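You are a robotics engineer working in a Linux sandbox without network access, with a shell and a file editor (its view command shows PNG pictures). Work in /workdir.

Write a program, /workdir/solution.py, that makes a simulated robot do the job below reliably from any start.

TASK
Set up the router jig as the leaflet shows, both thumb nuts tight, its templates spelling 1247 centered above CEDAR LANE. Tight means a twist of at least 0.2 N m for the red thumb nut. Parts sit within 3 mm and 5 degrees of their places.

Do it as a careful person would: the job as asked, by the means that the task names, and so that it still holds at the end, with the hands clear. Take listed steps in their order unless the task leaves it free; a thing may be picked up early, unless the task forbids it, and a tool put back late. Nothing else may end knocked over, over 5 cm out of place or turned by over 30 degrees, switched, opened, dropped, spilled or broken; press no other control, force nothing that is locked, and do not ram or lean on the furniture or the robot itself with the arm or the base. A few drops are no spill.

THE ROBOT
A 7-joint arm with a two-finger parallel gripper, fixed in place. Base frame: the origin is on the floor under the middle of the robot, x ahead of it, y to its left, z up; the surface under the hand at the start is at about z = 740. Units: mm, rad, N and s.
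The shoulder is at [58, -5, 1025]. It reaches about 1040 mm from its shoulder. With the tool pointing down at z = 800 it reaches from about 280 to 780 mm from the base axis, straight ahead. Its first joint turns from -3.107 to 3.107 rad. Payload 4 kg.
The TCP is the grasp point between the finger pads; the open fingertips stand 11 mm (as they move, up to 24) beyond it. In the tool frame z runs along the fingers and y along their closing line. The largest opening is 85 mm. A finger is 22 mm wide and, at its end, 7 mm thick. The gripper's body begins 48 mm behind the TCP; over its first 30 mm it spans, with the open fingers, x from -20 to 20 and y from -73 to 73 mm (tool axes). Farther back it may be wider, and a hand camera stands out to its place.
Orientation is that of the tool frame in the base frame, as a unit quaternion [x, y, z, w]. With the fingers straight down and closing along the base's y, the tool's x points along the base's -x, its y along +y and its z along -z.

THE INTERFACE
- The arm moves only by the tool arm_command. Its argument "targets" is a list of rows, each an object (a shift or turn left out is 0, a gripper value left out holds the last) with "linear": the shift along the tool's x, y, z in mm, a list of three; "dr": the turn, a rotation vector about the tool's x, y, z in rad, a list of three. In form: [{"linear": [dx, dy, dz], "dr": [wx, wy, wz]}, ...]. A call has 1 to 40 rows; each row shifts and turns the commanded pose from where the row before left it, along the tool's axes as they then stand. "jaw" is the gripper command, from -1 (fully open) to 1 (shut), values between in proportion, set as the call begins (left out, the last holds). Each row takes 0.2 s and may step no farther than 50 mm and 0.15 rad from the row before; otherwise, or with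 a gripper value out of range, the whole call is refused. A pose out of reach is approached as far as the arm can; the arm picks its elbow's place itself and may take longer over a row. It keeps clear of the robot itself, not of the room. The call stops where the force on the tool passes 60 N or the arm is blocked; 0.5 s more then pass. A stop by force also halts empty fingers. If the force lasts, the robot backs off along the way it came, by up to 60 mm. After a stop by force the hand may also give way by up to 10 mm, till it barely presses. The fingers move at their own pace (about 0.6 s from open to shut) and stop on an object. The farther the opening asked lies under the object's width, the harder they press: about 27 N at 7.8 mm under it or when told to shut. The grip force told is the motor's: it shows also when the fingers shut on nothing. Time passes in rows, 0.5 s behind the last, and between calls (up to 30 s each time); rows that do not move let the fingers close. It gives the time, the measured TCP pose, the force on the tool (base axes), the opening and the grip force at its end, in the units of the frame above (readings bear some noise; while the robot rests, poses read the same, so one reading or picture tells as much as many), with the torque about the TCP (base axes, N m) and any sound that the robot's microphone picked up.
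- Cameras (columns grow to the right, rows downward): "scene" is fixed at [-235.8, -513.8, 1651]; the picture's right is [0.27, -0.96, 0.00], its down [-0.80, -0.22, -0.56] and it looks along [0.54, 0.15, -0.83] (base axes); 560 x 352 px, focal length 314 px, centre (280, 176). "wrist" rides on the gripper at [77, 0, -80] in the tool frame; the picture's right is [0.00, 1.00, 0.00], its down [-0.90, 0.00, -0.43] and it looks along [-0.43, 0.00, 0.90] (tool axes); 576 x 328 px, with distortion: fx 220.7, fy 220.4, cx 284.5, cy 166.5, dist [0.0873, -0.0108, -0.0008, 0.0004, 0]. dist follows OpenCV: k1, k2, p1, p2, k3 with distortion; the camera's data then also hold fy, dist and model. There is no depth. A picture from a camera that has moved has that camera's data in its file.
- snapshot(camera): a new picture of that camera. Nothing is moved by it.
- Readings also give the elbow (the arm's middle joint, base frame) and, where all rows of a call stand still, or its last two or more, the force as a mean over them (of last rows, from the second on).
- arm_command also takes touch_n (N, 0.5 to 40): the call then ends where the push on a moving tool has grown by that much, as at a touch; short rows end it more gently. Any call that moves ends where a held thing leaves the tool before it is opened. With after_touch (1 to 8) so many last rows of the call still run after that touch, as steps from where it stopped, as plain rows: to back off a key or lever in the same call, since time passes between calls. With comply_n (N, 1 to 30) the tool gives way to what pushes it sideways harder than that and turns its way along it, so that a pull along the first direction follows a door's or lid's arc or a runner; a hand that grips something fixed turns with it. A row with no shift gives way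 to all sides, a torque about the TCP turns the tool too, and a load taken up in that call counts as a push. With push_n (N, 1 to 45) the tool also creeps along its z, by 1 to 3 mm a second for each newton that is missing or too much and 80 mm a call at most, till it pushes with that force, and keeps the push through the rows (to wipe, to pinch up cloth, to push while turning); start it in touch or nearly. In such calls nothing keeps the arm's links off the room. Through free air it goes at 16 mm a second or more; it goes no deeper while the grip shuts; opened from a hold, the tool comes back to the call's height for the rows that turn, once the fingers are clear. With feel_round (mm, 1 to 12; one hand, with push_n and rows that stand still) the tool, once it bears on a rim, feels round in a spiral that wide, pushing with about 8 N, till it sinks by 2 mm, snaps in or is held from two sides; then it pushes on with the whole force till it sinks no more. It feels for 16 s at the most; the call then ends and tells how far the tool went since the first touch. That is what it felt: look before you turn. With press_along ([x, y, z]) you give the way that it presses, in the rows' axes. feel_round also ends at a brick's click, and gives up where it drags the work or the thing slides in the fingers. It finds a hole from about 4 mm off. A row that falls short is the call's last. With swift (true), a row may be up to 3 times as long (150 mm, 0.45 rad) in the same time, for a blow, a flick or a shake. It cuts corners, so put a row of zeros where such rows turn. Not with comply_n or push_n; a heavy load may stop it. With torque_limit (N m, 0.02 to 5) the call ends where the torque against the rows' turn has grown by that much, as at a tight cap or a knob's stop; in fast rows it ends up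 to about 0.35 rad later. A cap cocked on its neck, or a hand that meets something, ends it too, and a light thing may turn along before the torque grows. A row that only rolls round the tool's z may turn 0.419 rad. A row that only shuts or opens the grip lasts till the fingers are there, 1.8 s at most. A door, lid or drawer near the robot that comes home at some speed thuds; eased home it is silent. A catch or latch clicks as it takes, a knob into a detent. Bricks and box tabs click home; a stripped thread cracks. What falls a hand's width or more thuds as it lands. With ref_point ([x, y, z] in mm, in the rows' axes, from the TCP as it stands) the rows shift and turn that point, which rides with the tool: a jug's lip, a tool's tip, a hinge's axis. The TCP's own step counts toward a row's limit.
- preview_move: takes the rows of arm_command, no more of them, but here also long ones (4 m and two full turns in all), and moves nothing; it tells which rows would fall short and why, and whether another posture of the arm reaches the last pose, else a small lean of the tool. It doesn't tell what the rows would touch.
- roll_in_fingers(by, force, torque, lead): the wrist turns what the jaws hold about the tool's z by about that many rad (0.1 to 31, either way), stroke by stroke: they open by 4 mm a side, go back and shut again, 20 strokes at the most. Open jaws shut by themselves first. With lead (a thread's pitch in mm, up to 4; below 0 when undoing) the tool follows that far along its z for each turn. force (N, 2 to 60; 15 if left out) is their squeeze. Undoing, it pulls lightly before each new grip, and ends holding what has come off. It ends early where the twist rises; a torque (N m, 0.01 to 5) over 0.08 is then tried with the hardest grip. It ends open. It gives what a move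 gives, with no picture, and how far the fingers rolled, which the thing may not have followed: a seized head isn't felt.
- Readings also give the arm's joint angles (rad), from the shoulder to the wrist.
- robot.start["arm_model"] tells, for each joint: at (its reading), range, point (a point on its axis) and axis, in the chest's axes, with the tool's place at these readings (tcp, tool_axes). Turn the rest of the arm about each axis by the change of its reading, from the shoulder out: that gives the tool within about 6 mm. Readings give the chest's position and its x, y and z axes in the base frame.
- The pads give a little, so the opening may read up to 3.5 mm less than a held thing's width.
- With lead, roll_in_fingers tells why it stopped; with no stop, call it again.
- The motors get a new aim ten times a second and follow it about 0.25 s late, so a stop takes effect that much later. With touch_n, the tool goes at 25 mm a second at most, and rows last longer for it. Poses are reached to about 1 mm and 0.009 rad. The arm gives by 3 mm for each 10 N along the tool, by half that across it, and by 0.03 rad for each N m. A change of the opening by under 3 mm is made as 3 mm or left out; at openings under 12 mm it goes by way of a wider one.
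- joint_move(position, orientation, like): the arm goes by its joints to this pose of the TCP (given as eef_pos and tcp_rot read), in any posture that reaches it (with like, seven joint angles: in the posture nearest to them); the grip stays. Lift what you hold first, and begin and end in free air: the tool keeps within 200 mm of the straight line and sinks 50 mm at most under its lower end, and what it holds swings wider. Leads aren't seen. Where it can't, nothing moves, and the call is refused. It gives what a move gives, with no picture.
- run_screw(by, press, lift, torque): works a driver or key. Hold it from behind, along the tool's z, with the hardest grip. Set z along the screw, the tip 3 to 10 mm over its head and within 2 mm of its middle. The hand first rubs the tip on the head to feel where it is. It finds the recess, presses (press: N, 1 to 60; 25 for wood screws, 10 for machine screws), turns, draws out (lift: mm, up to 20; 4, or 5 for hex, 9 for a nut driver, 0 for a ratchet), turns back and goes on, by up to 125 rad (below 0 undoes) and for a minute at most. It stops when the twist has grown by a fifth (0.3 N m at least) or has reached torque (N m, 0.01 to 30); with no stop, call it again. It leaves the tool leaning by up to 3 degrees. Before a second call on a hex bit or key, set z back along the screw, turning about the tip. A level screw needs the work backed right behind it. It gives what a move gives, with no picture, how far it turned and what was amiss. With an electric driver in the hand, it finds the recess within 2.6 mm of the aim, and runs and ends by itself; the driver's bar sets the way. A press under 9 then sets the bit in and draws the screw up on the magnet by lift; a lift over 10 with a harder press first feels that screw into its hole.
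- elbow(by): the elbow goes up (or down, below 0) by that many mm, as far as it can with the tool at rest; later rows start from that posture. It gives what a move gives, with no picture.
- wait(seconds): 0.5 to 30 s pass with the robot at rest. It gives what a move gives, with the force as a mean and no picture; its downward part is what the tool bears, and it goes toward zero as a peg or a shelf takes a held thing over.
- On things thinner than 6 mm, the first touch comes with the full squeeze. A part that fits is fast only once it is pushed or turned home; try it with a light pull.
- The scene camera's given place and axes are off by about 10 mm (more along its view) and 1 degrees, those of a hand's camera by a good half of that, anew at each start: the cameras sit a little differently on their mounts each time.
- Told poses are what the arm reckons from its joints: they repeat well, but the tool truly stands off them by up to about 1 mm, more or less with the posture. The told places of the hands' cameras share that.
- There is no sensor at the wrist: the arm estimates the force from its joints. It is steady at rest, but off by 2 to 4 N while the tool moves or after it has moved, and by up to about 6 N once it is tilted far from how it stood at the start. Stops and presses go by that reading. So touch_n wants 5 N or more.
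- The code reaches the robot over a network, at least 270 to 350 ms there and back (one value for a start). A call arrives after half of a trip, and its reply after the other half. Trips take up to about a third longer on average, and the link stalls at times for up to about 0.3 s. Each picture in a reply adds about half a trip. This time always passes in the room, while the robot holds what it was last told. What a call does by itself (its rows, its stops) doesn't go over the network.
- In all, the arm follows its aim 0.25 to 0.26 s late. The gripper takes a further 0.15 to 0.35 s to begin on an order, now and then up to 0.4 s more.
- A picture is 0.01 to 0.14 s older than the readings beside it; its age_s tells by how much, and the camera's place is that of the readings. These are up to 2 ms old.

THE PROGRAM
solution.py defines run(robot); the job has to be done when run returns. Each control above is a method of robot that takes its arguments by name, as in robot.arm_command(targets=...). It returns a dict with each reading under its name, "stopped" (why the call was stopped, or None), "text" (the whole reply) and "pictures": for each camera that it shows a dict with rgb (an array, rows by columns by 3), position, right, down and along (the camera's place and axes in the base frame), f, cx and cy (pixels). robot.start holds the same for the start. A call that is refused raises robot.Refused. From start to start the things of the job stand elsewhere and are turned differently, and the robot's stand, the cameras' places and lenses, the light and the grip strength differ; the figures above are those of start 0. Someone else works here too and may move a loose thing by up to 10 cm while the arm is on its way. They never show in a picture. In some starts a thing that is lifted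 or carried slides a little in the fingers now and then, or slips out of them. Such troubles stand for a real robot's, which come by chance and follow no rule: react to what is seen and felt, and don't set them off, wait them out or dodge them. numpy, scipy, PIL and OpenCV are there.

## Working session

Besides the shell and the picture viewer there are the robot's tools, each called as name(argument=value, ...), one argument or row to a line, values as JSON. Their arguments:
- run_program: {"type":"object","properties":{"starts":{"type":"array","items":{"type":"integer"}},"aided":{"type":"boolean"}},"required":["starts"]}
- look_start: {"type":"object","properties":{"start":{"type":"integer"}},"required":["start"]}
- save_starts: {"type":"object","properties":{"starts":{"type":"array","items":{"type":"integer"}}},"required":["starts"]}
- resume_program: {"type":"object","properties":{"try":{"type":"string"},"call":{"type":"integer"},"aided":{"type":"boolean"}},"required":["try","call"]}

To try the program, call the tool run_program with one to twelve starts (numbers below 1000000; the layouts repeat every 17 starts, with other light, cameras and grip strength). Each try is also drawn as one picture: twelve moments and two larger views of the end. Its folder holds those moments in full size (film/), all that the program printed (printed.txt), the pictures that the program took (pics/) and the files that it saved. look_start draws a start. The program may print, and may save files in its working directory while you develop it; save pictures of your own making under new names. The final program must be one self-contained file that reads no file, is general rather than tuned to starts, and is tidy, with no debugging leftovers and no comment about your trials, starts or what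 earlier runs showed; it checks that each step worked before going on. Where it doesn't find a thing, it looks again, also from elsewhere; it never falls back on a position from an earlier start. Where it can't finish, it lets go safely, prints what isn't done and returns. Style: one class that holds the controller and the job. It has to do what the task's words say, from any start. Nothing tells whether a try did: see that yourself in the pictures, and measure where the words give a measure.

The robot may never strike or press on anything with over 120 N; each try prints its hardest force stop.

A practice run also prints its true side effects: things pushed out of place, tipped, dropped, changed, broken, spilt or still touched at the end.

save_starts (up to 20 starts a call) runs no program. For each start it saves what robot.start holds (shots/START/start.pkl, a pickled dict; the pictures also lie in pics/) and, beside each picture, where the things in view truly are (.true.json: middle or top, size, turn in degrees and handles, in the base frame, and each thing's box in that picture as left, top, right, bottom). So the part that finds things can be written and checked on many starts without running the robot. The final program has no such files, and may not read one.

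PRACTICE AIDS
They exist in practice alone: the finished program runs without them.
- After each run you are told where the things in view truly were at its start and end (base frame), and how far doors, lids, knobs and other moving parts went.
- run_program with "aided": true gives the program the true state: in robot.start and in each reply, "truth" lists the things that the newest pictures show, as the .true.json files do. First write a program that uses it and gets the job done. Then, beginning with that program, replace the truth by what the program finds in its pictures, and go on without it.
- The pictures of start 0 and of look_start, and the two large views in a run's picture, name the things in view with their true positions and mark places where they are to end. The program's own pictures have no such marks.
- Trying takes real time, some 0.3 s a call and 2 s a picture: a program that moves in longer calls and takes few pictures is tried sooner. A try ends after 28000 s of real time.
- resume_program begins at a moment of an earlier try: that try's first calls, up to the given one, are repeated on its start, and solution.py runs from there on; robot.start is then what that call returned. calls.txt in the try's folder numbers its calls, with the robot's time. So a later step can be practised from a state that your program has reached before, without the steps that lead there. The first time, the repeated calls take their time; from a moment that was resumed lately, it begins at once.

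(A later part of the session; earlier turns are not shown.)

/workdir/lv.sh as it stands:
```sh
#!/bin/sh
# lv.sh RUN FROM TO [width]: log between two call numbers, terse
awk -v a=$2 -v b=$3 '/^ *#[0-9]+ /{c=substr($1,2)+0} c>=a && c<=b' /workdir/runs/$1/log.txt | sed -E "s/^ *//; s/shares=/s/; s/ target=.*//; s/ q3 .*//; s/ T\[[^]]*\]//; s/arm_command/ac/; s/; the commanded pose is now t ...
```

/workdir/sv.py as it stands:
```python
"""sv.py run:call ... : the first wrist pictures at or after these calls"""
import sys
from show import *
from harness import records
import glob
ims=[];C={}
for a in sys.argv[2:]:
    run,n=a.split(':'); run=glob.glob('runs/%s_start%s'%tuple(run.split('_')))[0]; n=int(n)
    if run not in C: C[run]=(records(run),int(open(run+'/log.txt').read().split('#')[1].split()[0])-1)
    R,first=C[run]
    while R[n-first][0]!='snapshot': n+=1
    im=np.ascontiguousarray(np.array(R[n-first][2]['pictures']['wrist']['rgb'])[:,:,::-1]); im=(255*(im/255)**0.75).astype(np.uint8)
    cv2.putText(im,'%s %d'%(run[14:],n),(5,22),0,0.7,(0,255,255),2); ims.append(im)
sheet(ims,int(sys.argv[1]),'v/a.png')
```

```bash
cd /workdir; cat src/a_head.py | cut -c1-125
```

```text
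"""Set up the router letter jig: rails, clamp bars, thumb nuts, then 1247 above CEDAR LANE.

Poses are 4 x 4 matrices in mm. A part's frame lies in the middle of its top face, with z up and y
along the line on which it is gripped. The jig's frame lies in the middle of the bed, level with the
tops of its end blocks, with x along the writing and y toward the leaflet.
"""
from contextlib import suppress
from functools import lru_cache
from itertools import product
from types import SimpleNamespace as Record

import cv2
import numpy as np
from scipy.optimize import least_squares
from scipy.spatial.transform import Rotation

# The words, each with its row (1 is nearer the leaflet) and its first column.
WORDS = (("1247", 1, 3), ("CEDAR", -1, 0), ("LANE", -1, 6))

THICK, RAIL_TOP = 10.0, 11.0  # rails, bars and templates are equally thick
POST_X, POST_Y, STUD_TOP, DOWEL_TOP, BOARD_WIDTH = 205.0, 60.0, 33.0, 20.0, 148.0
PIN_Y, PIN_HEIGHT, PIN_PITCH = 17.0, 7.0, 36.0
COLUMNS = PIN_PITCH * (np.arange(10) - 4.5)
NUT_RADIUS, NUT_HEIGHT, THREAD_PITCH, THREAD_LENGTH = 12.5, 15.0, 1.0, 6.0
TABLE_Z, JIG_HEIGHT, MAT_HEIGHT = 740.0, 38.0, 8.0
JIG_BODY = [((-230, -95, -JIG_HEIGHT), (230, 95, -20)), ((-184, -76, -20), (184, 76, 0)),  # base, board and end blocks
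            ((-226, -85, -20), (-184, 85, 0)), ((184, -85, -20), (226, 85, 0))]

GRIP_DEPTH = 8.5  # of the fingertips under a part's top
CRUISE = STUD_TOP + 14  # the hand and what it holds travel this high over the jig
HOVER = 40.0  # the hand takes its last look from this far short of a grip
NEAR, FAR = 160.0, 260.0  # heights of the camera for close and for wide views
TOUCH, TIGHT = 6.0, 0.4  # N, N m
SLACK = 2.0  # a part is felt to be seated up to this far over its place
FIRM_DEPTH = 5.0  # a shallower grip only serves to draw a part to a better place
DETOUR = 8.0  # the cost of a grip with which a part can only be set aside
LEANS = (-0.5, 0.95)  # how far the hand can lean just over the bench, camera down and camera up
MOST_ROLL = 0.7  # how far it can roll sideways there
STROKE = (-0.5, np.pi / 2 - 0.5)  # the hand's leans before and after it gives a template a quarter turn
SPAN = 540.0  # the hand stays this near the middle of the jig: furniture may stand past the mats
WIDE_OPEN = 85.0
LEVEL = (20, 20, 3, .0003, .01, .1)  # how far off the pose of something that lies level may be


def shape(size, tint, faces=((0, 0),), thick=THICK, holes=(), bore=0.0, pegs=(), peg_tint=-.5, wall_tint=.5):
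    """A kind of thing: level faces of that size, with holes, and round pegs (x, y, foot, top, radius, rounding).

    A tint is a mix of R, G, B in which a face or peg stands out from what lies behind it, or a face from its walls.
    """
    return Record(size=size, tint=np.reshape(tint, (-1, 3)).astype(float), faces=faces, thick=thick, holes=holes,
                  bore=bore, pegs=np.reshape(pegs, (-1, 6)).astype(float), peg_tint=peg_tint, wall_tint=wall_tint)


GREY, PIN_HOLES = [(-1.5, 0, 1.5), (-.25, -.25, -.25), (.15, .15, .15)], [(0, -21.5), (0, 21.5)]
SHAPES = {
    "bed": shape((452, 170), (1, 0, -1), thick=JIG_HEIGHT, peg_tint=(-1, 0, 1),
                 pegs=[(x, y, 10, DOWEL_TOP if y else STUD_TOP, 3, 1)
                       for x in (-POST_X, POST_X) for y in (-POST_Y, 0, POST_Y)]),
    "wide rail": shape((440, 43), (-.4, 0, 1), holes=[(-POST_X, 0), (POST_X, 0)], bore=3.5,
                       pegs=[(x, y, 0, PIN_HEIGHT, 2, 2) for x in COLUMNS for y in (-PIN_Y, PIN_Y)]),
    "narrow rail": shape((440, 14), (-.4, 0, 1), holes=[(-POST_X, 0), (POST_X, 0)], bore=3.5,
                         pegs=[(x, 0, 0, PIN_HEIGHT, 2, 2) for x in COLUMNS]),
    "clamp bar": shape((150, 24), GREY, holes=[(-POST_Y, 0), (0, 0), (POST_Y, 0)], bore=3.3),
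    "thumb nut": shape((2 * NUT_RADIUS,) * 2, (0, 0, 0), faces=(), thick=NUT_HEIGHT, holes=[(0, 0)], bore=3,
                       pegs=[(0, 0, -9.5, 0, NUT_RADIUS, 1), (0, 0, -NUT_HEIGHT, -9.5, 7.5, 0)], peg_tint=(1, -1, 0)),
    "digit": shape((34, 54), (-1, 0, 1), holes=PIN_HOLES, bore=2.5),
    "letter": shape((34, 54), (1, 0, -1), holes=PIN_HOLES, bore=2.5),
    "back": shape((34, 54), GREY, holes=PIN_HOLES, bore=2.5, wall_tint=1.5 * np.eye(3)),  # a template, face down
}
RAILS, TEMPLATES = ("wide rail", "narrow rail"), ("digit", "letter", "back")
STOCK = {"wide rail": 1, "narrow rail": 2, "clamp bar": 2, "thumb nut": 2}
RIM, HOLE, PEG = range(3)  # the sorts of edge

# The strokes cut into the templates, as runs of x, y in mm.
GLYPHS = {
    "1": [(3.5, 13, 3.5, -13), (2.5, 12, -3, 6.5)],
    "2": [(-6.5, 10.5, -3, 12, 2, 12, 5.5, 9.5, 6.2, 5, 4, 0, -6.5, -11.7, 6.5, -11.7)],
    "4": [(4.5, 13, 4.5, -13), (-1, 7.5, -7.8, -5.3, -1, -5.5), (5, -5.5, 7.8, -5.5)],
    "5": [(5, 12, -5, 12, -6.2, 0), (-1.5, 2, 2, 1.5, 5.5, -1.5, 6.2, -6, 4, -10.5, -1, -12, -6.3, -10.3)],
    "7": [(-6.5, 12, 6, 12, -3.5, -13)],
    "A": [(-9.2, -13, 0, 12.5, 9.2, -13), (-1.2, -6.2, 1.2, -6.2)],
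    "C": [(-.7, 11.7, -3, 10.5, -6, 6, -7, 0, -6, -6, -3, -10.5, -.7, -11.7), (4.2, 11.5, 6.5, 10.3),
          (4.2, -11.5, 6.5, -10.3)],
    "D": [(-8.7, 13, -8.7, -13), (-3, 12, 2, 11.5, 6.5, 8, 8.8, 2, 8.8, -2, 6.5, -8, 2, -11.5, -3, -12)],
    "E": [(-6.2, 13, -6.2, -13), (-.5, 12, 6, 12), (-.5, 0, 5, 0), (-.5, -12, 6, -12)],
    "L": [(-6.2, 13, -6.2, -11.7, 6.5, -11.7)],
    "M": [(-9.5, -13, -9.5, 13), (-8, 12, -2.3, -6.5), (2.3, -6.5, 8, 12), (9.5, 13, 9.5, -13)],
    "N": [(-7.5, 13, -7.5, -13), (-1.9, 5.5, 6.5, -12), (7.5, 13, 7.5, -13)],
    "R": [(-7, 13, -7, -13), (-1.2, 12, 2, 11.5, 5.3, 8.5, 5.8, 4, 3.5, -.5, -1.2, -2), (0, -2, 6.5, -13)],
}


class Failed(Exception):
    """A step that did not work."""


# ---------------------------------------------------------------------------------------- geometry

def frame(position=(0, 0, 0), turn=(0, 0, 0)):
    """A pose from a position and a rotation vector or matrix."""
    pose = np.eye(4)
    turn = np.array(turn, float)
    pose[:3, :3] = turn if turn.ndim == 2 else cv2.Rodrigues(turn)[0]
    pose[:3, 3] = position
    return pose


def flat(x=0.0, y=0.0, z=0.0, yaw=0.0):
    return frame((x, y, z), (0, 0, yaw))


def inverse(pose):
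    return frame(-pose[:3, 3] @ pose[:3, :3], pose[:3, :3].T)


def carry(pose, points):
    return np.asarray(points, float) @ pose[:3, :3].T + pose[:3, 3]


def turn_of(pose):
    return Rotation.from_matrix(pose[:3, :3]).as_rotvec()


def nudged(pose, shift=(0, 0, 0), turn=(0, 0, 0)):
    """The pose shifted along, and turned in place about, the base's axes."""
    return frame(pose[:3, 3] + shift, frame(turn=turn)[:3, :3] @ pose[:3, :3])


def yaw_of(pose):
    return np.arctan2(pose[1, 0], pose[0, 0])


def gap(pose, other):
    return norm(pose[:3, 3] - other[:3, 3])


def wrap(angle):
    return (angle + np.pi) % (2 * np.pi) - np.pi


def norm(vectors):
    return np.linalg.norm(vectors, axis=-1)


def squared_up(axes):
    """The rotation nearest to three rounded axes."""
    u, _, vt = np.linalg.svd(np.array(axes, float).T)
    return u @ vt


def grid(xs, ys, z=0.0):
    x, y = np.meshgrid(xs, ys)
    return np.stack([x, y, np.full_like(x, z, dtype=float)], -1)


def ring(centre, radius, count):
    """Points on a level circle, and their outward normals."""
    angles = np.arange(count) * 2 * np.pi / count
    normals = np.stack([np.cos(angles), np.sin(angles), 0 * angles], -1)
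    return np.array([*centre, 0.0]) + radius * normals, normals


def between(start, end, pace=20.0):
    """Poses on the straight way to the end, a row apart."""
    shift, turn = end[:3, 3] - start[:3, 3], turn_of(end @ inverse(start))
    count = int(max(norm(shift) / pace, norm(turn) / 0.14)) + 1
    return [nudged(start, part * shift, part * turn) for part in np.arange(1, count + 1) / count]


def route(*corners):
    """Rows from corner to corner, with a row of rest at each; legs too short to matter are left out."""
    rows = []
    for corner in corners[1:]:
        start = rows[-1] if rows else corners[0]
        if gap(start, corner) > 2:
            rows += between(start, corner) + [corner]
    return rows


def skin(box, spacing):
    """Points on the faces of a box that is given by two corners."""
    axes = [np.linspace(low, high, int((high - low) / spacing) + 2) for low, high in zip(*box)]
    points = np.stack(np.meshgrid(*axes), -1).reshape(-1, 3)
    return points[np.any((points == box[0]) | (points == box[1]), 1)]


# ------------------------------------------------------------------------------------------ shapes

def face_edges(kind):
    """The level edges of a thing, clear of its corners: rows of point, outward normal and sort."""
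    form, rows = SHAPES[kind], []
    for middle in form.faces:
        for axis, side in product((0, 1), (-1, 1)):
            reach, normal = form.size[1 - axis] / 2 - 3, side * np.eye(3)[axis]
            places = np.linspace(-reach, reach, int(4 * reach ** 0.6))
            if kind == "bed" and axis == 1:  # between the end blocks lies the narrower work board
                rows += [[x, side * BOARD_WIDTH / 2, 0, *normal, RIM] for x in np.linspace(-178, 178, 90)]
                places = np.add.outer((-POST_X, POST_X), np.linspace(-16, 16, 20)).ravel()
            rows += [[*((*middle, 0) + normal * form.size[axis] / 2 + place * np.eye(3)[1 - axis]), *normal, RIM]
                     for place in places]
    for middle in form.holes:
        rows += [[*point, *-normal, HOLE] for point, normal in zip(*ring(middle, form.bore, 16))]
    return np.array(rows)


def peg_outline(peg, eye):
    """The outline of a round peg as seen from the eye: rows of point, outward normal and sort."""
    x, y, foot, top, radius, rounding = peg
    points, normals = ring((x, y), radius, int(4 + 4 * radius))
    facing, rows = np.sum((eye - points) * normals, 1), []
    for z, up, bevel in ((top, 1, rounding), (foot, -1, 0)):
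        outward = normals * abs(eye[2] - z) + np.outer(np.abs(facing), (0, 0, up))
        outward /= norm(outward)[:, None]
        rim = points + (0, 0, z) + bevel * (outward - normals - (0, 0, up))
        rows += list(np.c_[rim, outward, np.full(len(rim), PEG)][(facing > 0) != ((eye[2] - z) * up > 0)])
    away = np.array([x - eye[0], y - eye[1]])
    if norm(away) > 2 * radius:
        for side, z in product((-1, 1), np.linspace(foot, top - rounding, 5)[1:-1]):
            angle = np.arctan2(away[1], away[0]) + side * np.arccos(-radius / norm(away))
            cos, sin = np.cos(angle), np.sin(angle)
            rows.append([x + radius * cos, y + radius * sin, z, cos, sin, 0, PEG])
    return np.reshape(rows, (-1, 7))


def upper_edges(kind, pose):
    """The long edges of what faces upward on a rail or bar that has rolled: rows of point, outward normal and sort."""
    length, width = SHAPES[kind].size
    return np.array([[x, side * width / 2, (up - 1) * THICK / 2 - 0.01, 0, 0.7 * side, 0.7 * up, RIM]
                     for side, up in product((-1, 1), (-1, 1)) if (side * pose[2, 1] > 0.5) != (up * pose[2, 2] > 0.5)
                     for x in np.linspace(3 - length / 2, length / 2 - 3, 90)])


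def edges_in_view(kind, eye, pose):
    """The edges of a thing that show well from the eye: rows of point, outward normal and sort."""
    def steep(edges, reach):
        return edges[norm(edges[:, :3] - eye) < reach]

    pegs = SHAPES[kind].pegs
    outlines = [peg_outline(peg, eye) for peg in pegs]
    if kind in RAILS and on_edge(pose):
        holes = steep(EDGES[kind][EDGES[kind][:, 6] == HOLE], 1.7 * eye[2])
        return steep(np.vstack([upper_edges(kind, pose), holes, *outlines]), 1.7 * eye @ pose[2, :3])
    if kind != "thumb nut":
        edges = steep(np.vstack([EDGES[kind], *outlines]), 1.7 * eye[2])
        if kind == "clamp bar":  # its walls look like its top, so the foot of a wall in view stands in for the rim
            edges[(edges[:, 6] == RIM) & (np.sum((eye - edges[:, :3]) * edges[:, 3:6], 1) > 0), 2] = -THICK
        return edges
    rows = [steep(EDGES[kind], 3 * eye[2]), steep(EDGES[kind] - NUT_HEIGHT * np.eye(7)[2], -3 * eye[2])]
    for outline, (_, _, foot, top, radius, _) in zip(outlines, pegs[::-1]):  # knob and collar hide each other
        rays = outline[:, :3] + np.arange(-30, 30)[:, None, None] * (outline[:, :3] - eye) / norm(eye)
        hidden = (norm(rays[..., :2]) < radius + 1) & (rays[..., 2] > foot - 0.5) & (rays[..., 2] < top + 0.5)
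        rows.append(outline[~hidden.any(0)])
    return np.vstack(rows)


def solid_boxes(kind):
    """Boxes, as two corners each, that hold a thing's body and then its pegs."""
    form = SHAPES[kind]
    x, y = np.divide(form.size, 2)
    return np.array((JIG_BODY if kind == "bed" else [((-x, -y, -form.thick), (x, y, 0))])
                    + [((x - r, y - r, min(foot, 0)), (x + r, y + r, top)) for x, y, foot, top, r, _ in form.pegs])


def has_colour(kind, colours):
    """Which of the colours may be those of such a part."""
    red, green, blue = np.moveaxis(colours, -1, 0)
    if kind == "thumb nut":
        return (red > 1.1 * green + 20) & (np.abs(green - blue) < 0.2 * (red - green))
    if kind in ("digit", "letter"):
        warmth = (red - blue) / (colours.max(-1) + 1)
        return warmth < -0.15 if kind == "digit" else warmth > 0.3
    return np.ptp(colours, axis=-1) < 0.25 * (colours.max(-1) + 10)


def lightness(kind, colours):
    """A measure in which a part's top is lighter than its holes; the holes in a grey back show their colour."""
    return colours.min(-1) if kind == "back" else colours.max(-1)


def on_edge(pose):
    """Whether a part has rolled well over about its length."""
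    return abs(pose[2, 1]) > 0.5


def holes_of(part):
    return carry(part.pose, [(*hole, 0) for hole in SHAPES[part.kind].holes])


def corners_of(part):
    return carry(part.pose, list(product(*BOXES[part.kind][0].T)))


def distance_from(part, points):
    """The least distance from a thing to those of the points that come near it."""
    local, boxes = carry(inverse(part.pose), points), BOXES[part.kind]
    local = local[np.all((local > boxes[:, 0].min(0) - 6) & (local < boxes[:, 1].max(0) + 6), 1), None]
    return np.maximum(boxes[:, 0] - local, local - boxes[:, 1]).max(-1).min(initial=np.inf)


def levelled(kind, pose):
    """The pose without any slope of under 3 mm across the part, and along which of x and y that leaves it level."""
    if kind == "thumb nut":
        pose = pose @ flat(yaw=np.arctan2(-pose[2, 1], -pose[2, 0]))
    level = (np.abs(pose[2, :2]) * SHAPES[kind].size < 3) & (abs(pose[2, 2]) > 0.8)
    x, y = pose[2, :2] * level * np.sign(pose[2, 2])
    return pose @ frame(turn=(-y, x, 0)), level


def between_pads(grip, kind, share=1.0):
    """A part's pose in the tool frame, brought by that share to where the two pads square and centre it."""
    side = grip[:3, np.abs(grip[1, :3]).argmax()]
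    turn = np.cross(side, (0, np.sign(side[1]), 0))
    if kind == "thumb nut":
        turn = grip[1, 2] * np.cross((0, 1, 0), grip[:3, 2])
    grip = nudged(grip, turn=share * turn)
    return nudged(grip, (0, -share * carry(grip, (0, 0, -THICK / 2))[1], 0))


def uprighted(grip, kind):
    """A part's pose in the tool frame, turned as far as it would be left tipped when the hand sets it down."""
    if abs(grip[1, 2]) > 0.7:  # it is held by its faces, and will fall flat about its far edge
        side = np.sign(grip[2, 1])
        edge = np.array([0, side * SHAPES[kind].size[1] / 2, -THICK])
        return grip @ frame(edge, (side * (np.pi / 2 - MOST_ROLL), 0, 0)) @ frame(-edge)
    lean = np.arctan2(grip[0, 2], -grip[2, 2])
    return nudged(grip, turn=(0, lean - np.clip(lean, *LEANS), 0))


def glyph_face(strokes):
    """A template's face, 1 where it is solid, at 2 pixels a mm over x -14 .. 14 and y -25 .. 25."""
    face = np.full((408, 232), 255, np.uint8)
    for stroke in strokes:
        run = np.round(np.reshape(stroke, (-1, 2)) * 8 + (115.5, 203.5)).astype(np.int32)
        cv2.polylines(face, [run], False, 0, 28)
    face[:97] = face[311:] = 255
    for row in (32, 376):
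        cv2.circle(face, (116, row), 20, 0, -1)
    return cv2.GaussianBlur(face.astype(np.float32) / 255, (0, 0), 5)[4::4, 4::4]


def fingertip(opening):
    """How far the fingertips stand beyond the TCP."""
    return float(np.interp(opening, (0, 20, 30, 42, 55, 64, 75, 85), (24, 24, 23.5, 22.3, 20, 18, 14.8, 11)))


def hand_boxes(opening):
    """Boxes in the tool frame, as two corners each, that hold the two fingers, then their links and the palm."""
    half, tip = opening / 2, fingertip(opening)
    boxes = [((-11.3, side * (half - .3), tip - 40), (11.3, side * (half + 7.3), tip + .3)) for side in (-1, 1)]
    for side in (-1, 1):
        boxes += [((-14, side * (half + 6), tip - 45), (14, side * (half + 16), tip - 20)),
                  ((-20, side * (half + 2), -70), (20, side * (half / 2 + 58), tip - 38))]
    return np.sort(np.array(boxes + [((-20, -45, -80), (20, 45, -48))], float), axis=1)


@lru_cache(maxsize=None)
def hand_points(opening):
    """Points on the hand, its camera and the wrist, in the tool frame."""
    boxes = hand_boxes(opening)
    behind = np.array([((40, -48, -115), (102, 48, -68)), ((-48, -48, -300), (48, 48, -80))], float)
    return np.vstack([skin(box, spacing) for some, spacing in ((boxes[:2], 3), (boxes[2:], 9), (behind, 25))
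                      for box in some])


def like_turns(kind):
    """The turns about z that leave a part looking the same."""
    return (0.0,) if kind in TEMPLATES else ANY_TURN if kind == "thumb nut" else (0.0, np.pi)


def righting_grip(part, hold, width, cost=0.0):
    """A grip by which to set a part aside; the more upright the hand, and in the end the part, the better."""
    left, lean = norm(turn_of(hold @ uprighted(inverse(hold), part.kind))), norm((part.pose @ hold)[:2, 2])
    return Record(hold=hold, width=width, opening=width + 10, depth=GRIP_DEPTH, aside=True,
                  cost=DETOUR + cost + 20 * left + 4 * lean)


def nut_grips(part):
    """The ways to grip a nut that has tipped over; a leaning hand shifts till its lower corner clears the bench."""
    width, middle, up = 2 * NUT_RADIUS, carry(part.pose, (0, 0, -THICK / 2)), part.pose[:3, 2]
    height, ways = THICK / 2 * abs(up[2]) + NUT_RADIUS * norm(up[:2]), []
    turns = ANY_TURN + np.arctan2(up[1], up[0])
    for turn, lean, aside, depth in product(turns, np.linspace(*LEANS, 15), range(-9, 10, 3), (3, 0)):
        shift = np.sign(lean) * max(aside, 11.3 + (1.2 + depth * np.cos(lean) - height) / np.sin(abs(lean)))
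        tips = flat(*middle, turn) @ FINGERS_DOWN @ frame(turn=(0, lean, 0)) @ frame((shift, 0, depth))
        hold = inverse(part.pose) @ tips @ frame((0, 0, -fingertip(width)))
        if abs(hold[2, 1]) < 0.55:
            ways.append(righting_grip(part, hold, width, abs(aside) / 2 + 3 - depth + 30 * hold[2, 1] ** 2))
    return ways


def edge_grips(part):
    """The ways to grip a rail or bar by the two faces of the long edge that is uppermost."""
    edge, ways = frame((0, 0, -THICK / 2), (-np.sign(part.pose[2, 1]) * np.pi / 2, 0, 0)), []
    breadth = SHAPES[part.kind].size[1]
    depths = {6, 8, min(breadth - 6, 12)}
    for turn, lean, roll, shift, depth in product((0, np.pi), (0, .3), np.arange(-3, 4) * 0.2, range(-3, 4), depths):
        tips = edge @ frame((0, 0, (breadth - depth) / 2), (roll, 0, 0)) @ flat(0, shift, -depth / 2, turn)
        hold = tips @ FINGERS_DOWN @ frame(turn=(0, lean, 0)) @ frame((0, 0, -fingertip(THICK)))
        play = distance_from(part, carry(part.pose @ hold, hand_points(THICK + 10)))
        ways.append(righting_grip(part, hold, THICK, 3 * max(0.0, 2.5 - play) + 4 * abs(roll) - depth))
    return ways


def pin_grips(part):
    """The ways to lift a rail by the middle two pins of a row; a leaning hand takes them with its lower corner."""
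    width, ways = PIN_PITCH + 4, []
    slants = [(0, shift) for shift in (0, 4, -4, 8, -8)] + [(lean, 7 * np.sign(lean)) for lean in (.3, -.3, .6, -.6)]
    for row, turn, (lean, shift) in product(set(SHAPES[part.kind].pegs[:, 1]), ANY_TURN[3::6], slants):
        tips = flat(0, row, 1.2 + (11.3 - abs(shift)) * np.sin(abs(lean)), turn) @ FINGERS_DOWN
        hold = tips @ frame(turn=(0, lean, 0)) @ frame((shift, 0, -fingertip(width)))
        ways.append(righting_grip(part, hold, width, 0.1 * abs(shift) + 6 * abs(lean)))
    return ways


def leaning(height, lean):
    """The tool's pose on a template, with the fingertips about that high over what it lies on."""
    tips = flat(z=height - THICK + 1.7) @ FINGERS_DOWN @ frame(turn=(0, lean, 0))
    return tips @ frame((0, 0, -fingertip(SHAPES["back"].size[1])))


def grip_on(part, choice):
    """A choice of grip worked out: the tool's pose on the part, as deep as what the part lies on allows."""
    form = SHAPES[part.kind]
    width = form.size[not choice.across]
    opening = round(width * np.cos(choice.roll) + THICK * np.sin(abs(choice.roll))) + 2 * choice.play
    axes = flat(z=-THICK / 2, yaw=choice.turn) @ frame((choice.shift, 0, 0), (choice.roll, 0, 0))
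    hand = FINGERS_DOWN @ frame(turn=(0, choice.lean, 0)) @ frame((0, 0, -fingertip(width)))
    tips = np.array([carry(axes @ hand, list(product((-11.3, 11.3), (side * width / 2, side * (opening / 2 + 7.3)),
                                                     [fingertip(width)]))) for side in (-1, 1)])
    under = np.clip(tips, *BOXES[part.kind][0]) * (1, 1, 0) - (0, 0, form.thick)
    depth = -tips[:, ::2, 2].min(1).max()
    lift = max(depth - GRIP_DEPTH, 1.2 + ((under - tips) @ part.pose[2, :3]).max())
    return Record(hold=axes @ flat(z=lift) @ hand, width=width, opening=opening, depth=depth - lift,
                  aside=choice.across or depth - lift < FIRM_DEPTH or part.kind == "back",
                  cost=choice.cost + DETOUR * (depth - lift < FIRM_DEPTH))


def grip_choices(kind):
    """The ways to grip a part that lies right side up.

    The hand turns about the part's z, leans about its closing line, rolls about its own x, shifts along
    the part, and opens by some play on either side. A template may also be gripped across, to set it aside.
    """
    turns = ANY_TURN[::3] if kind in TEMPLATES else like_turns(kind)
    shifts = (0, 3, -3, 6, -6, 9, -9) if kind in TEMPLATES else (0, 12, -12, 24, -24) if kind == "clamp bar" else (0,)
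    rolls = (0, .04, -.04, .08, -.08) if kind in TEMPLATES else np.arange(-6, 7) * 0.05
    choices = [Record(turn=turn, lean=lean, roll=roll, shift=shift, play=play,
                      across=kind in TEMPLATES and abs(np.sin(turn)) > 0.5)
               for turn, lean, roll, shift, play in product(turns, (0, .2, -.2, .35, .5, .65), rolls, shifts, (4, 2))]
    for choice in choices:
        choice.cost = (8 * abs(choice.lean) + 15 * abs(choice.roll) + 0.2 * abs(choice.shift) + 0.7 * (4 - choice.play)
                       + DETOUR * choice.across)
    return choices


def ways_to_grip(part):
    if part.kind == "thumb nut" and part.pose[2, 2] < 0.85:
        return nut_grips(part)
    ways = edge_grips(part) if on_edge(part.pose) and part.kind not in TEMPLATES else []
    if ways and part.pose[2, 2] < 0.4:
        return ways
    if part.kind in RAILS:
        ways += pin_grips(part)
    return ways + [grip_on(part, choice) for choice in GRIPS[part.kind]]


HALF_TURN, ANY_TURN = flat(yaw=np.pi), np.arange(12) * np.pi / 6
ROLLS = [frame(turn=(roll, 0, 0)) for roll in (0, -.15, .15, -.3, .3)]
GRIPS = {kind: grip_choices(kind) for kind in SHAPES}
EDGES = {kind: face_edges(kind) for kind in SHAPES}
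BOXES = {kind: solid_boxes(kind) for kind in SHAPES}
FACES = {sign: glyph_face(strokes) for sign, strokes in GLYPHS.items()}
FACE_POINTS = grid(np.arange(-28, 29) / 2, np.arange(-50, 51) / 2)
FINGERS_DOWN = frame(turn=(np.pi, 0, 0))  # the tool, with the camera on the side of +x
```

```bash
cd /workdir; grep -n "FAILED\|DROP\|CHECKPOINT" runs/046_start337/log.txt | cut -c1-130 | sed -n '8,50p'; ./lv.sh 046_start337 135 200 170 | grep -v "joint_move" | head -70
```

```text
139: CHECKPOINT 80 insert [(466.86 -357.44 789.40 y44.85 t0.02), 32.00] real 317s cpu 50s
142:  CHECKPOINT 81 drop real 318s cpu 50s
145:  DROP wide rail None (-0.00 -0.00 51.71 yaw 180.00 pitch 0.00 roll 0.00) v 0
146:  FAILED in insert : dropped on purpose
147: CHECKPOINT 83 recover [] real 320s cpu 50s
172:CHECKPOINT 93 install [<narrow rail>] real 442s cpu 74s
199: CHECKPOINT 105 insert [(509.18 -399.98 789.40 y44.85 t0.02), 19.00] real 459s cpu 76s
202:  CHECKPOINT 106 drop real 462s cpu 76s
205:  DROP narrow rail None (-0.00 60.00 41.78 yaw 180.00 pitch 0.00 roll 0.00) v 0
206:  FAILED in insert : dropped on purpose
207: CHECKPOINT 108 recover [] real 465s cpu 76s
232:CHECKPOINT 118 install [<narrow rail>] real 511s cpu 90s
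261: CHECKPOINT 132 insert [(424.54 -314.91 789.40 y-135.15 t0.02), 19.00] real 533s cpu 91s
264:  CHECKPOINT 133 drop real 535s cpu 91s
267:  DROP narrow rail None (-7.31 -103.50 58.54 yaw 0.13 pitch -0.03 roll -0.00) v 84
268:  FAILED in insert : dropped on purpose
269: CHECKPOINT 135 recover [] real 537s cpu 91s
312:  FAILED in approach : the fingers met something
345:  FAILED in approach : the fingers met something
378:  FAILED in approach : the fingers met something
411:  FAILED in approach : the fingers met something
444:  FAILED in approach : the fingers met something
477:  FAILED in approach : the fingers met something
510:  FAILED in approach : the fingers met something
542:  FAILED in approach : the fingers met something
575:  FAILED in approach : the fingers met something
608:  FAILED in approach : the fingers met something
643:  FAILED in approach : the fingers met something
670:  FAILED in approach : a move was stopped: the arm fell short
698:  FAILED in approach : a move was stopped: the arm fell short
726:  FAILED in approach : a move was stopped: the arm fell short
754:  FAILED in approach : a move was stopped: the arm fell short
756: FAILED in install : a move was stopped: the arm fell short
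#135 381s ac[1] {jaw: 1.0} -> [420.4, -305.3, 852.5] F[-0.1, 0.6, 0.1] w0.0
DROP narrow rail None (-7.31 -103.50 58.54 yaw 0.13 pitch -0.03 roll -0.00) v 84
FAILED in insert : dropped on purpose
> recover []
> look_around [<narrow rail (419.91 -305.81 836.78 y-135.23 t0.04)>]
#136 382s ac[1]  -> [419.9, -305.0, 856.7] F[0.4, 0.4, -1.0] w0.0
#138 388s ac[1] {jaw: -1.0} -> [531.5, -255.4, 998.4] F[-1.1, -0.9, 0.6] w84.8
< find_fallen_rail  [<narrow rail (398.91 -273.69 749.70 y-135.08 t103.17) score=0.69>] 
#142 413s ac[5]  -> [313.6, -365.9, 850.5] F[-0.3, -2.1, 1.3] w84.8
< find  <narrow rail (398.91 -273.69 749.70 y-135.08 t103.17) score=0.69> 
#146 419s ac[3]  -> [411.1, -137.8, 839.4] F[0.2, -0.5, 0.0] w84.8
< locate   (-10.77 -106.60 -31.21 yaw 0.05 pitch 0.02 roll -96.21)
< plan  <hold=(-0.00 -22.01 -11.91 y-180.00 t78.54) opening=20.00 depth=8.50 cost=23.75> 
#150 426s ac[1]  -> [319.2, -356.4, 851.9] F[0.1, -0.5, -0.1] w84.8
#152 432s ac[3] {jaw: 0.53} -> [389.8, -265.0, 810.3] F[0.2, -0.1, 0.0] w20.4
< fit narrow rail <(397.57 -275.93 746.75 y-135.09 t96.21) score=0.97 s[0.97 0.   0.32]> 
#154 434s ac[2] {touch_n: 12.0} -> [390.9, -266.4, 787.4] F[1.2, -1.8, 0.2] w20.4
#155 436s ac[6] {touch_n: 6.0} -> [392.7, -267.1, 776.4] F[0.4, -1.5, 0.2] w20.4
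TEXT stopped in row 6: TOUCH
#156 437s ac[1]  -> [392.9, -267.0, 778.3] F[0.7, -1.0, -0.5] w20.4
#157 439s ac[6]  -> [392.8, -267.3, 853.1] F[-0.1, -0.1, -1.1] w20.4
#159 447s ac[1] {jaw: -1.0} -> [468.8, -210.7, 851.5] F[-0.4, -1.3, -1.1] w85.2
< find  <narrow rail (399.32 -274.26 747.20 y-135.10 t96.21) score=0.69> 
#163 452s ac[1]  -> [319.5, -357.5, 838.7] F[1.1, -2.0, 0.4] w85.2
< locate   (-10.69 -106.55 -30.99 yaw 0.04 pitch 0.01 roll -96.68)
< plan  <hold=(0.00 -25.00 -8.00 y0.00 t90.00) opening=20.00 depth=8.50 cost=30.94> 
#167 460s ac[3]  -> [411.5, -138.2, 854.0] F[1.2, -0.4, -0.9] w85.2
#169 466s ac[4] {jaw: 0.53} -> [399.2, -274.0, 813.1] F[-0.4, -0.5, 0.2] w20.4
< fit narrow rail <(398.48 -275.37 748.48 y-135.16 t96.68) score=1.00 s[1.  0.  0.4]> 
#171 468s ac[2] {touch_n: 12.0} -> [397.2, -272.2, 789.9] F[0.2, -1.3, 0.2] w20.4
#172 470s ac[6] {touch_n: 6.0} -> [396.0, -271.0, 780.3] F[0.1, -0.6, 0.4] w20.4
TEXT stopped in row 6: TOUCH
#173 471s ac[1]  -> [396.1, -271.1, 782.5] F[0.2, -0.6, -0.7] w20.4
#174 473s ac[6]  -> [395.8, -271.5, 857.9] F[-1.7, -1.2, -0.8] w20.4
#176 488s ac[1] {jaw: -1.0} -> [535.4, -263.9, 851.5] F[-0.2, 0.1, 0.8] w85.2
< find  <narrow rail (399.30 -274.36 747.42 y-135.11 t96.68) score=0.69> 
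#180 499s ac[1]  -> [319.5, -357.9, 838.5] F[-1.1, -1.3, 2.4] w85.2
< locate   (-10.59 -106.72 -31.38 yaw 0.04 pitch -0.04 roll -97.13)
< plan  <hold=(0.00 -20.20 -18.51 y0.00 t55.62) opening=20.00 depth=8.50 cost=35.01> 
#184 507s ac[3]  -> [412.1, -138.0, 856.9] F[0.7, -1.4, -0.6] w85.2
#186 518s ac[5] {jaw: 0.53} -> [375.2, -249.8, 804.7] F[-0.6, -0.9, 0.0] w19.6
< fit narrow rail <(399.98 -273.49 747.35 y-135.13 t97.13) score=1.00 s[1.   0.   0.18]> 
#188 520s ac[2] {touch_n: 12.0} -> [382.7, -257.6, 784.7] F[0.7, -1.4, 0.4] w19.6
#189 522s ac[6] {touch_n: 6.0} -> [385.7, -261.1, 776.2] F[-1.2, -1.4, 1.6] w19.6
TEXT stopped in row 6: TOUCH
#190 523s ac[1]  -> [385.0, -259.6, 777.2] F[-1.0, -1.5, 0.0] w19.6
#191 526s ac[6]  -> [389.3, -271.1, 867.7] F[-1.5, -0.6, 0.9] w19.6
#193 534s ac[1] {jaw: -1.0} -> [535.7, -263.6, 850.8] F[0.5, 0.3, -0.7] w85.2
< find  <narrow rail (399.10 -274.31 747.03 y-135.11 t97.14) score=0.69> 
#197 545s ac[1]  -> [319.0, -357.4, 837.9] F[-1.0, -1.5, -0.7] w85.2
< locate   (-10.73 -106.55 -31.00 yaw 0.04 pitch 0.00 roll -96.35)
< plan  <hold=(0.00 -23.00 -4.00 y0.00 t90.00) opening=20.00 depth=8.50 cost=41.65> 
```

```bash
cd /workdir; python3 sv.py 2 046_337:143 046_337:145 046_337:153 046_337:170
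```

```text
(no output)
```

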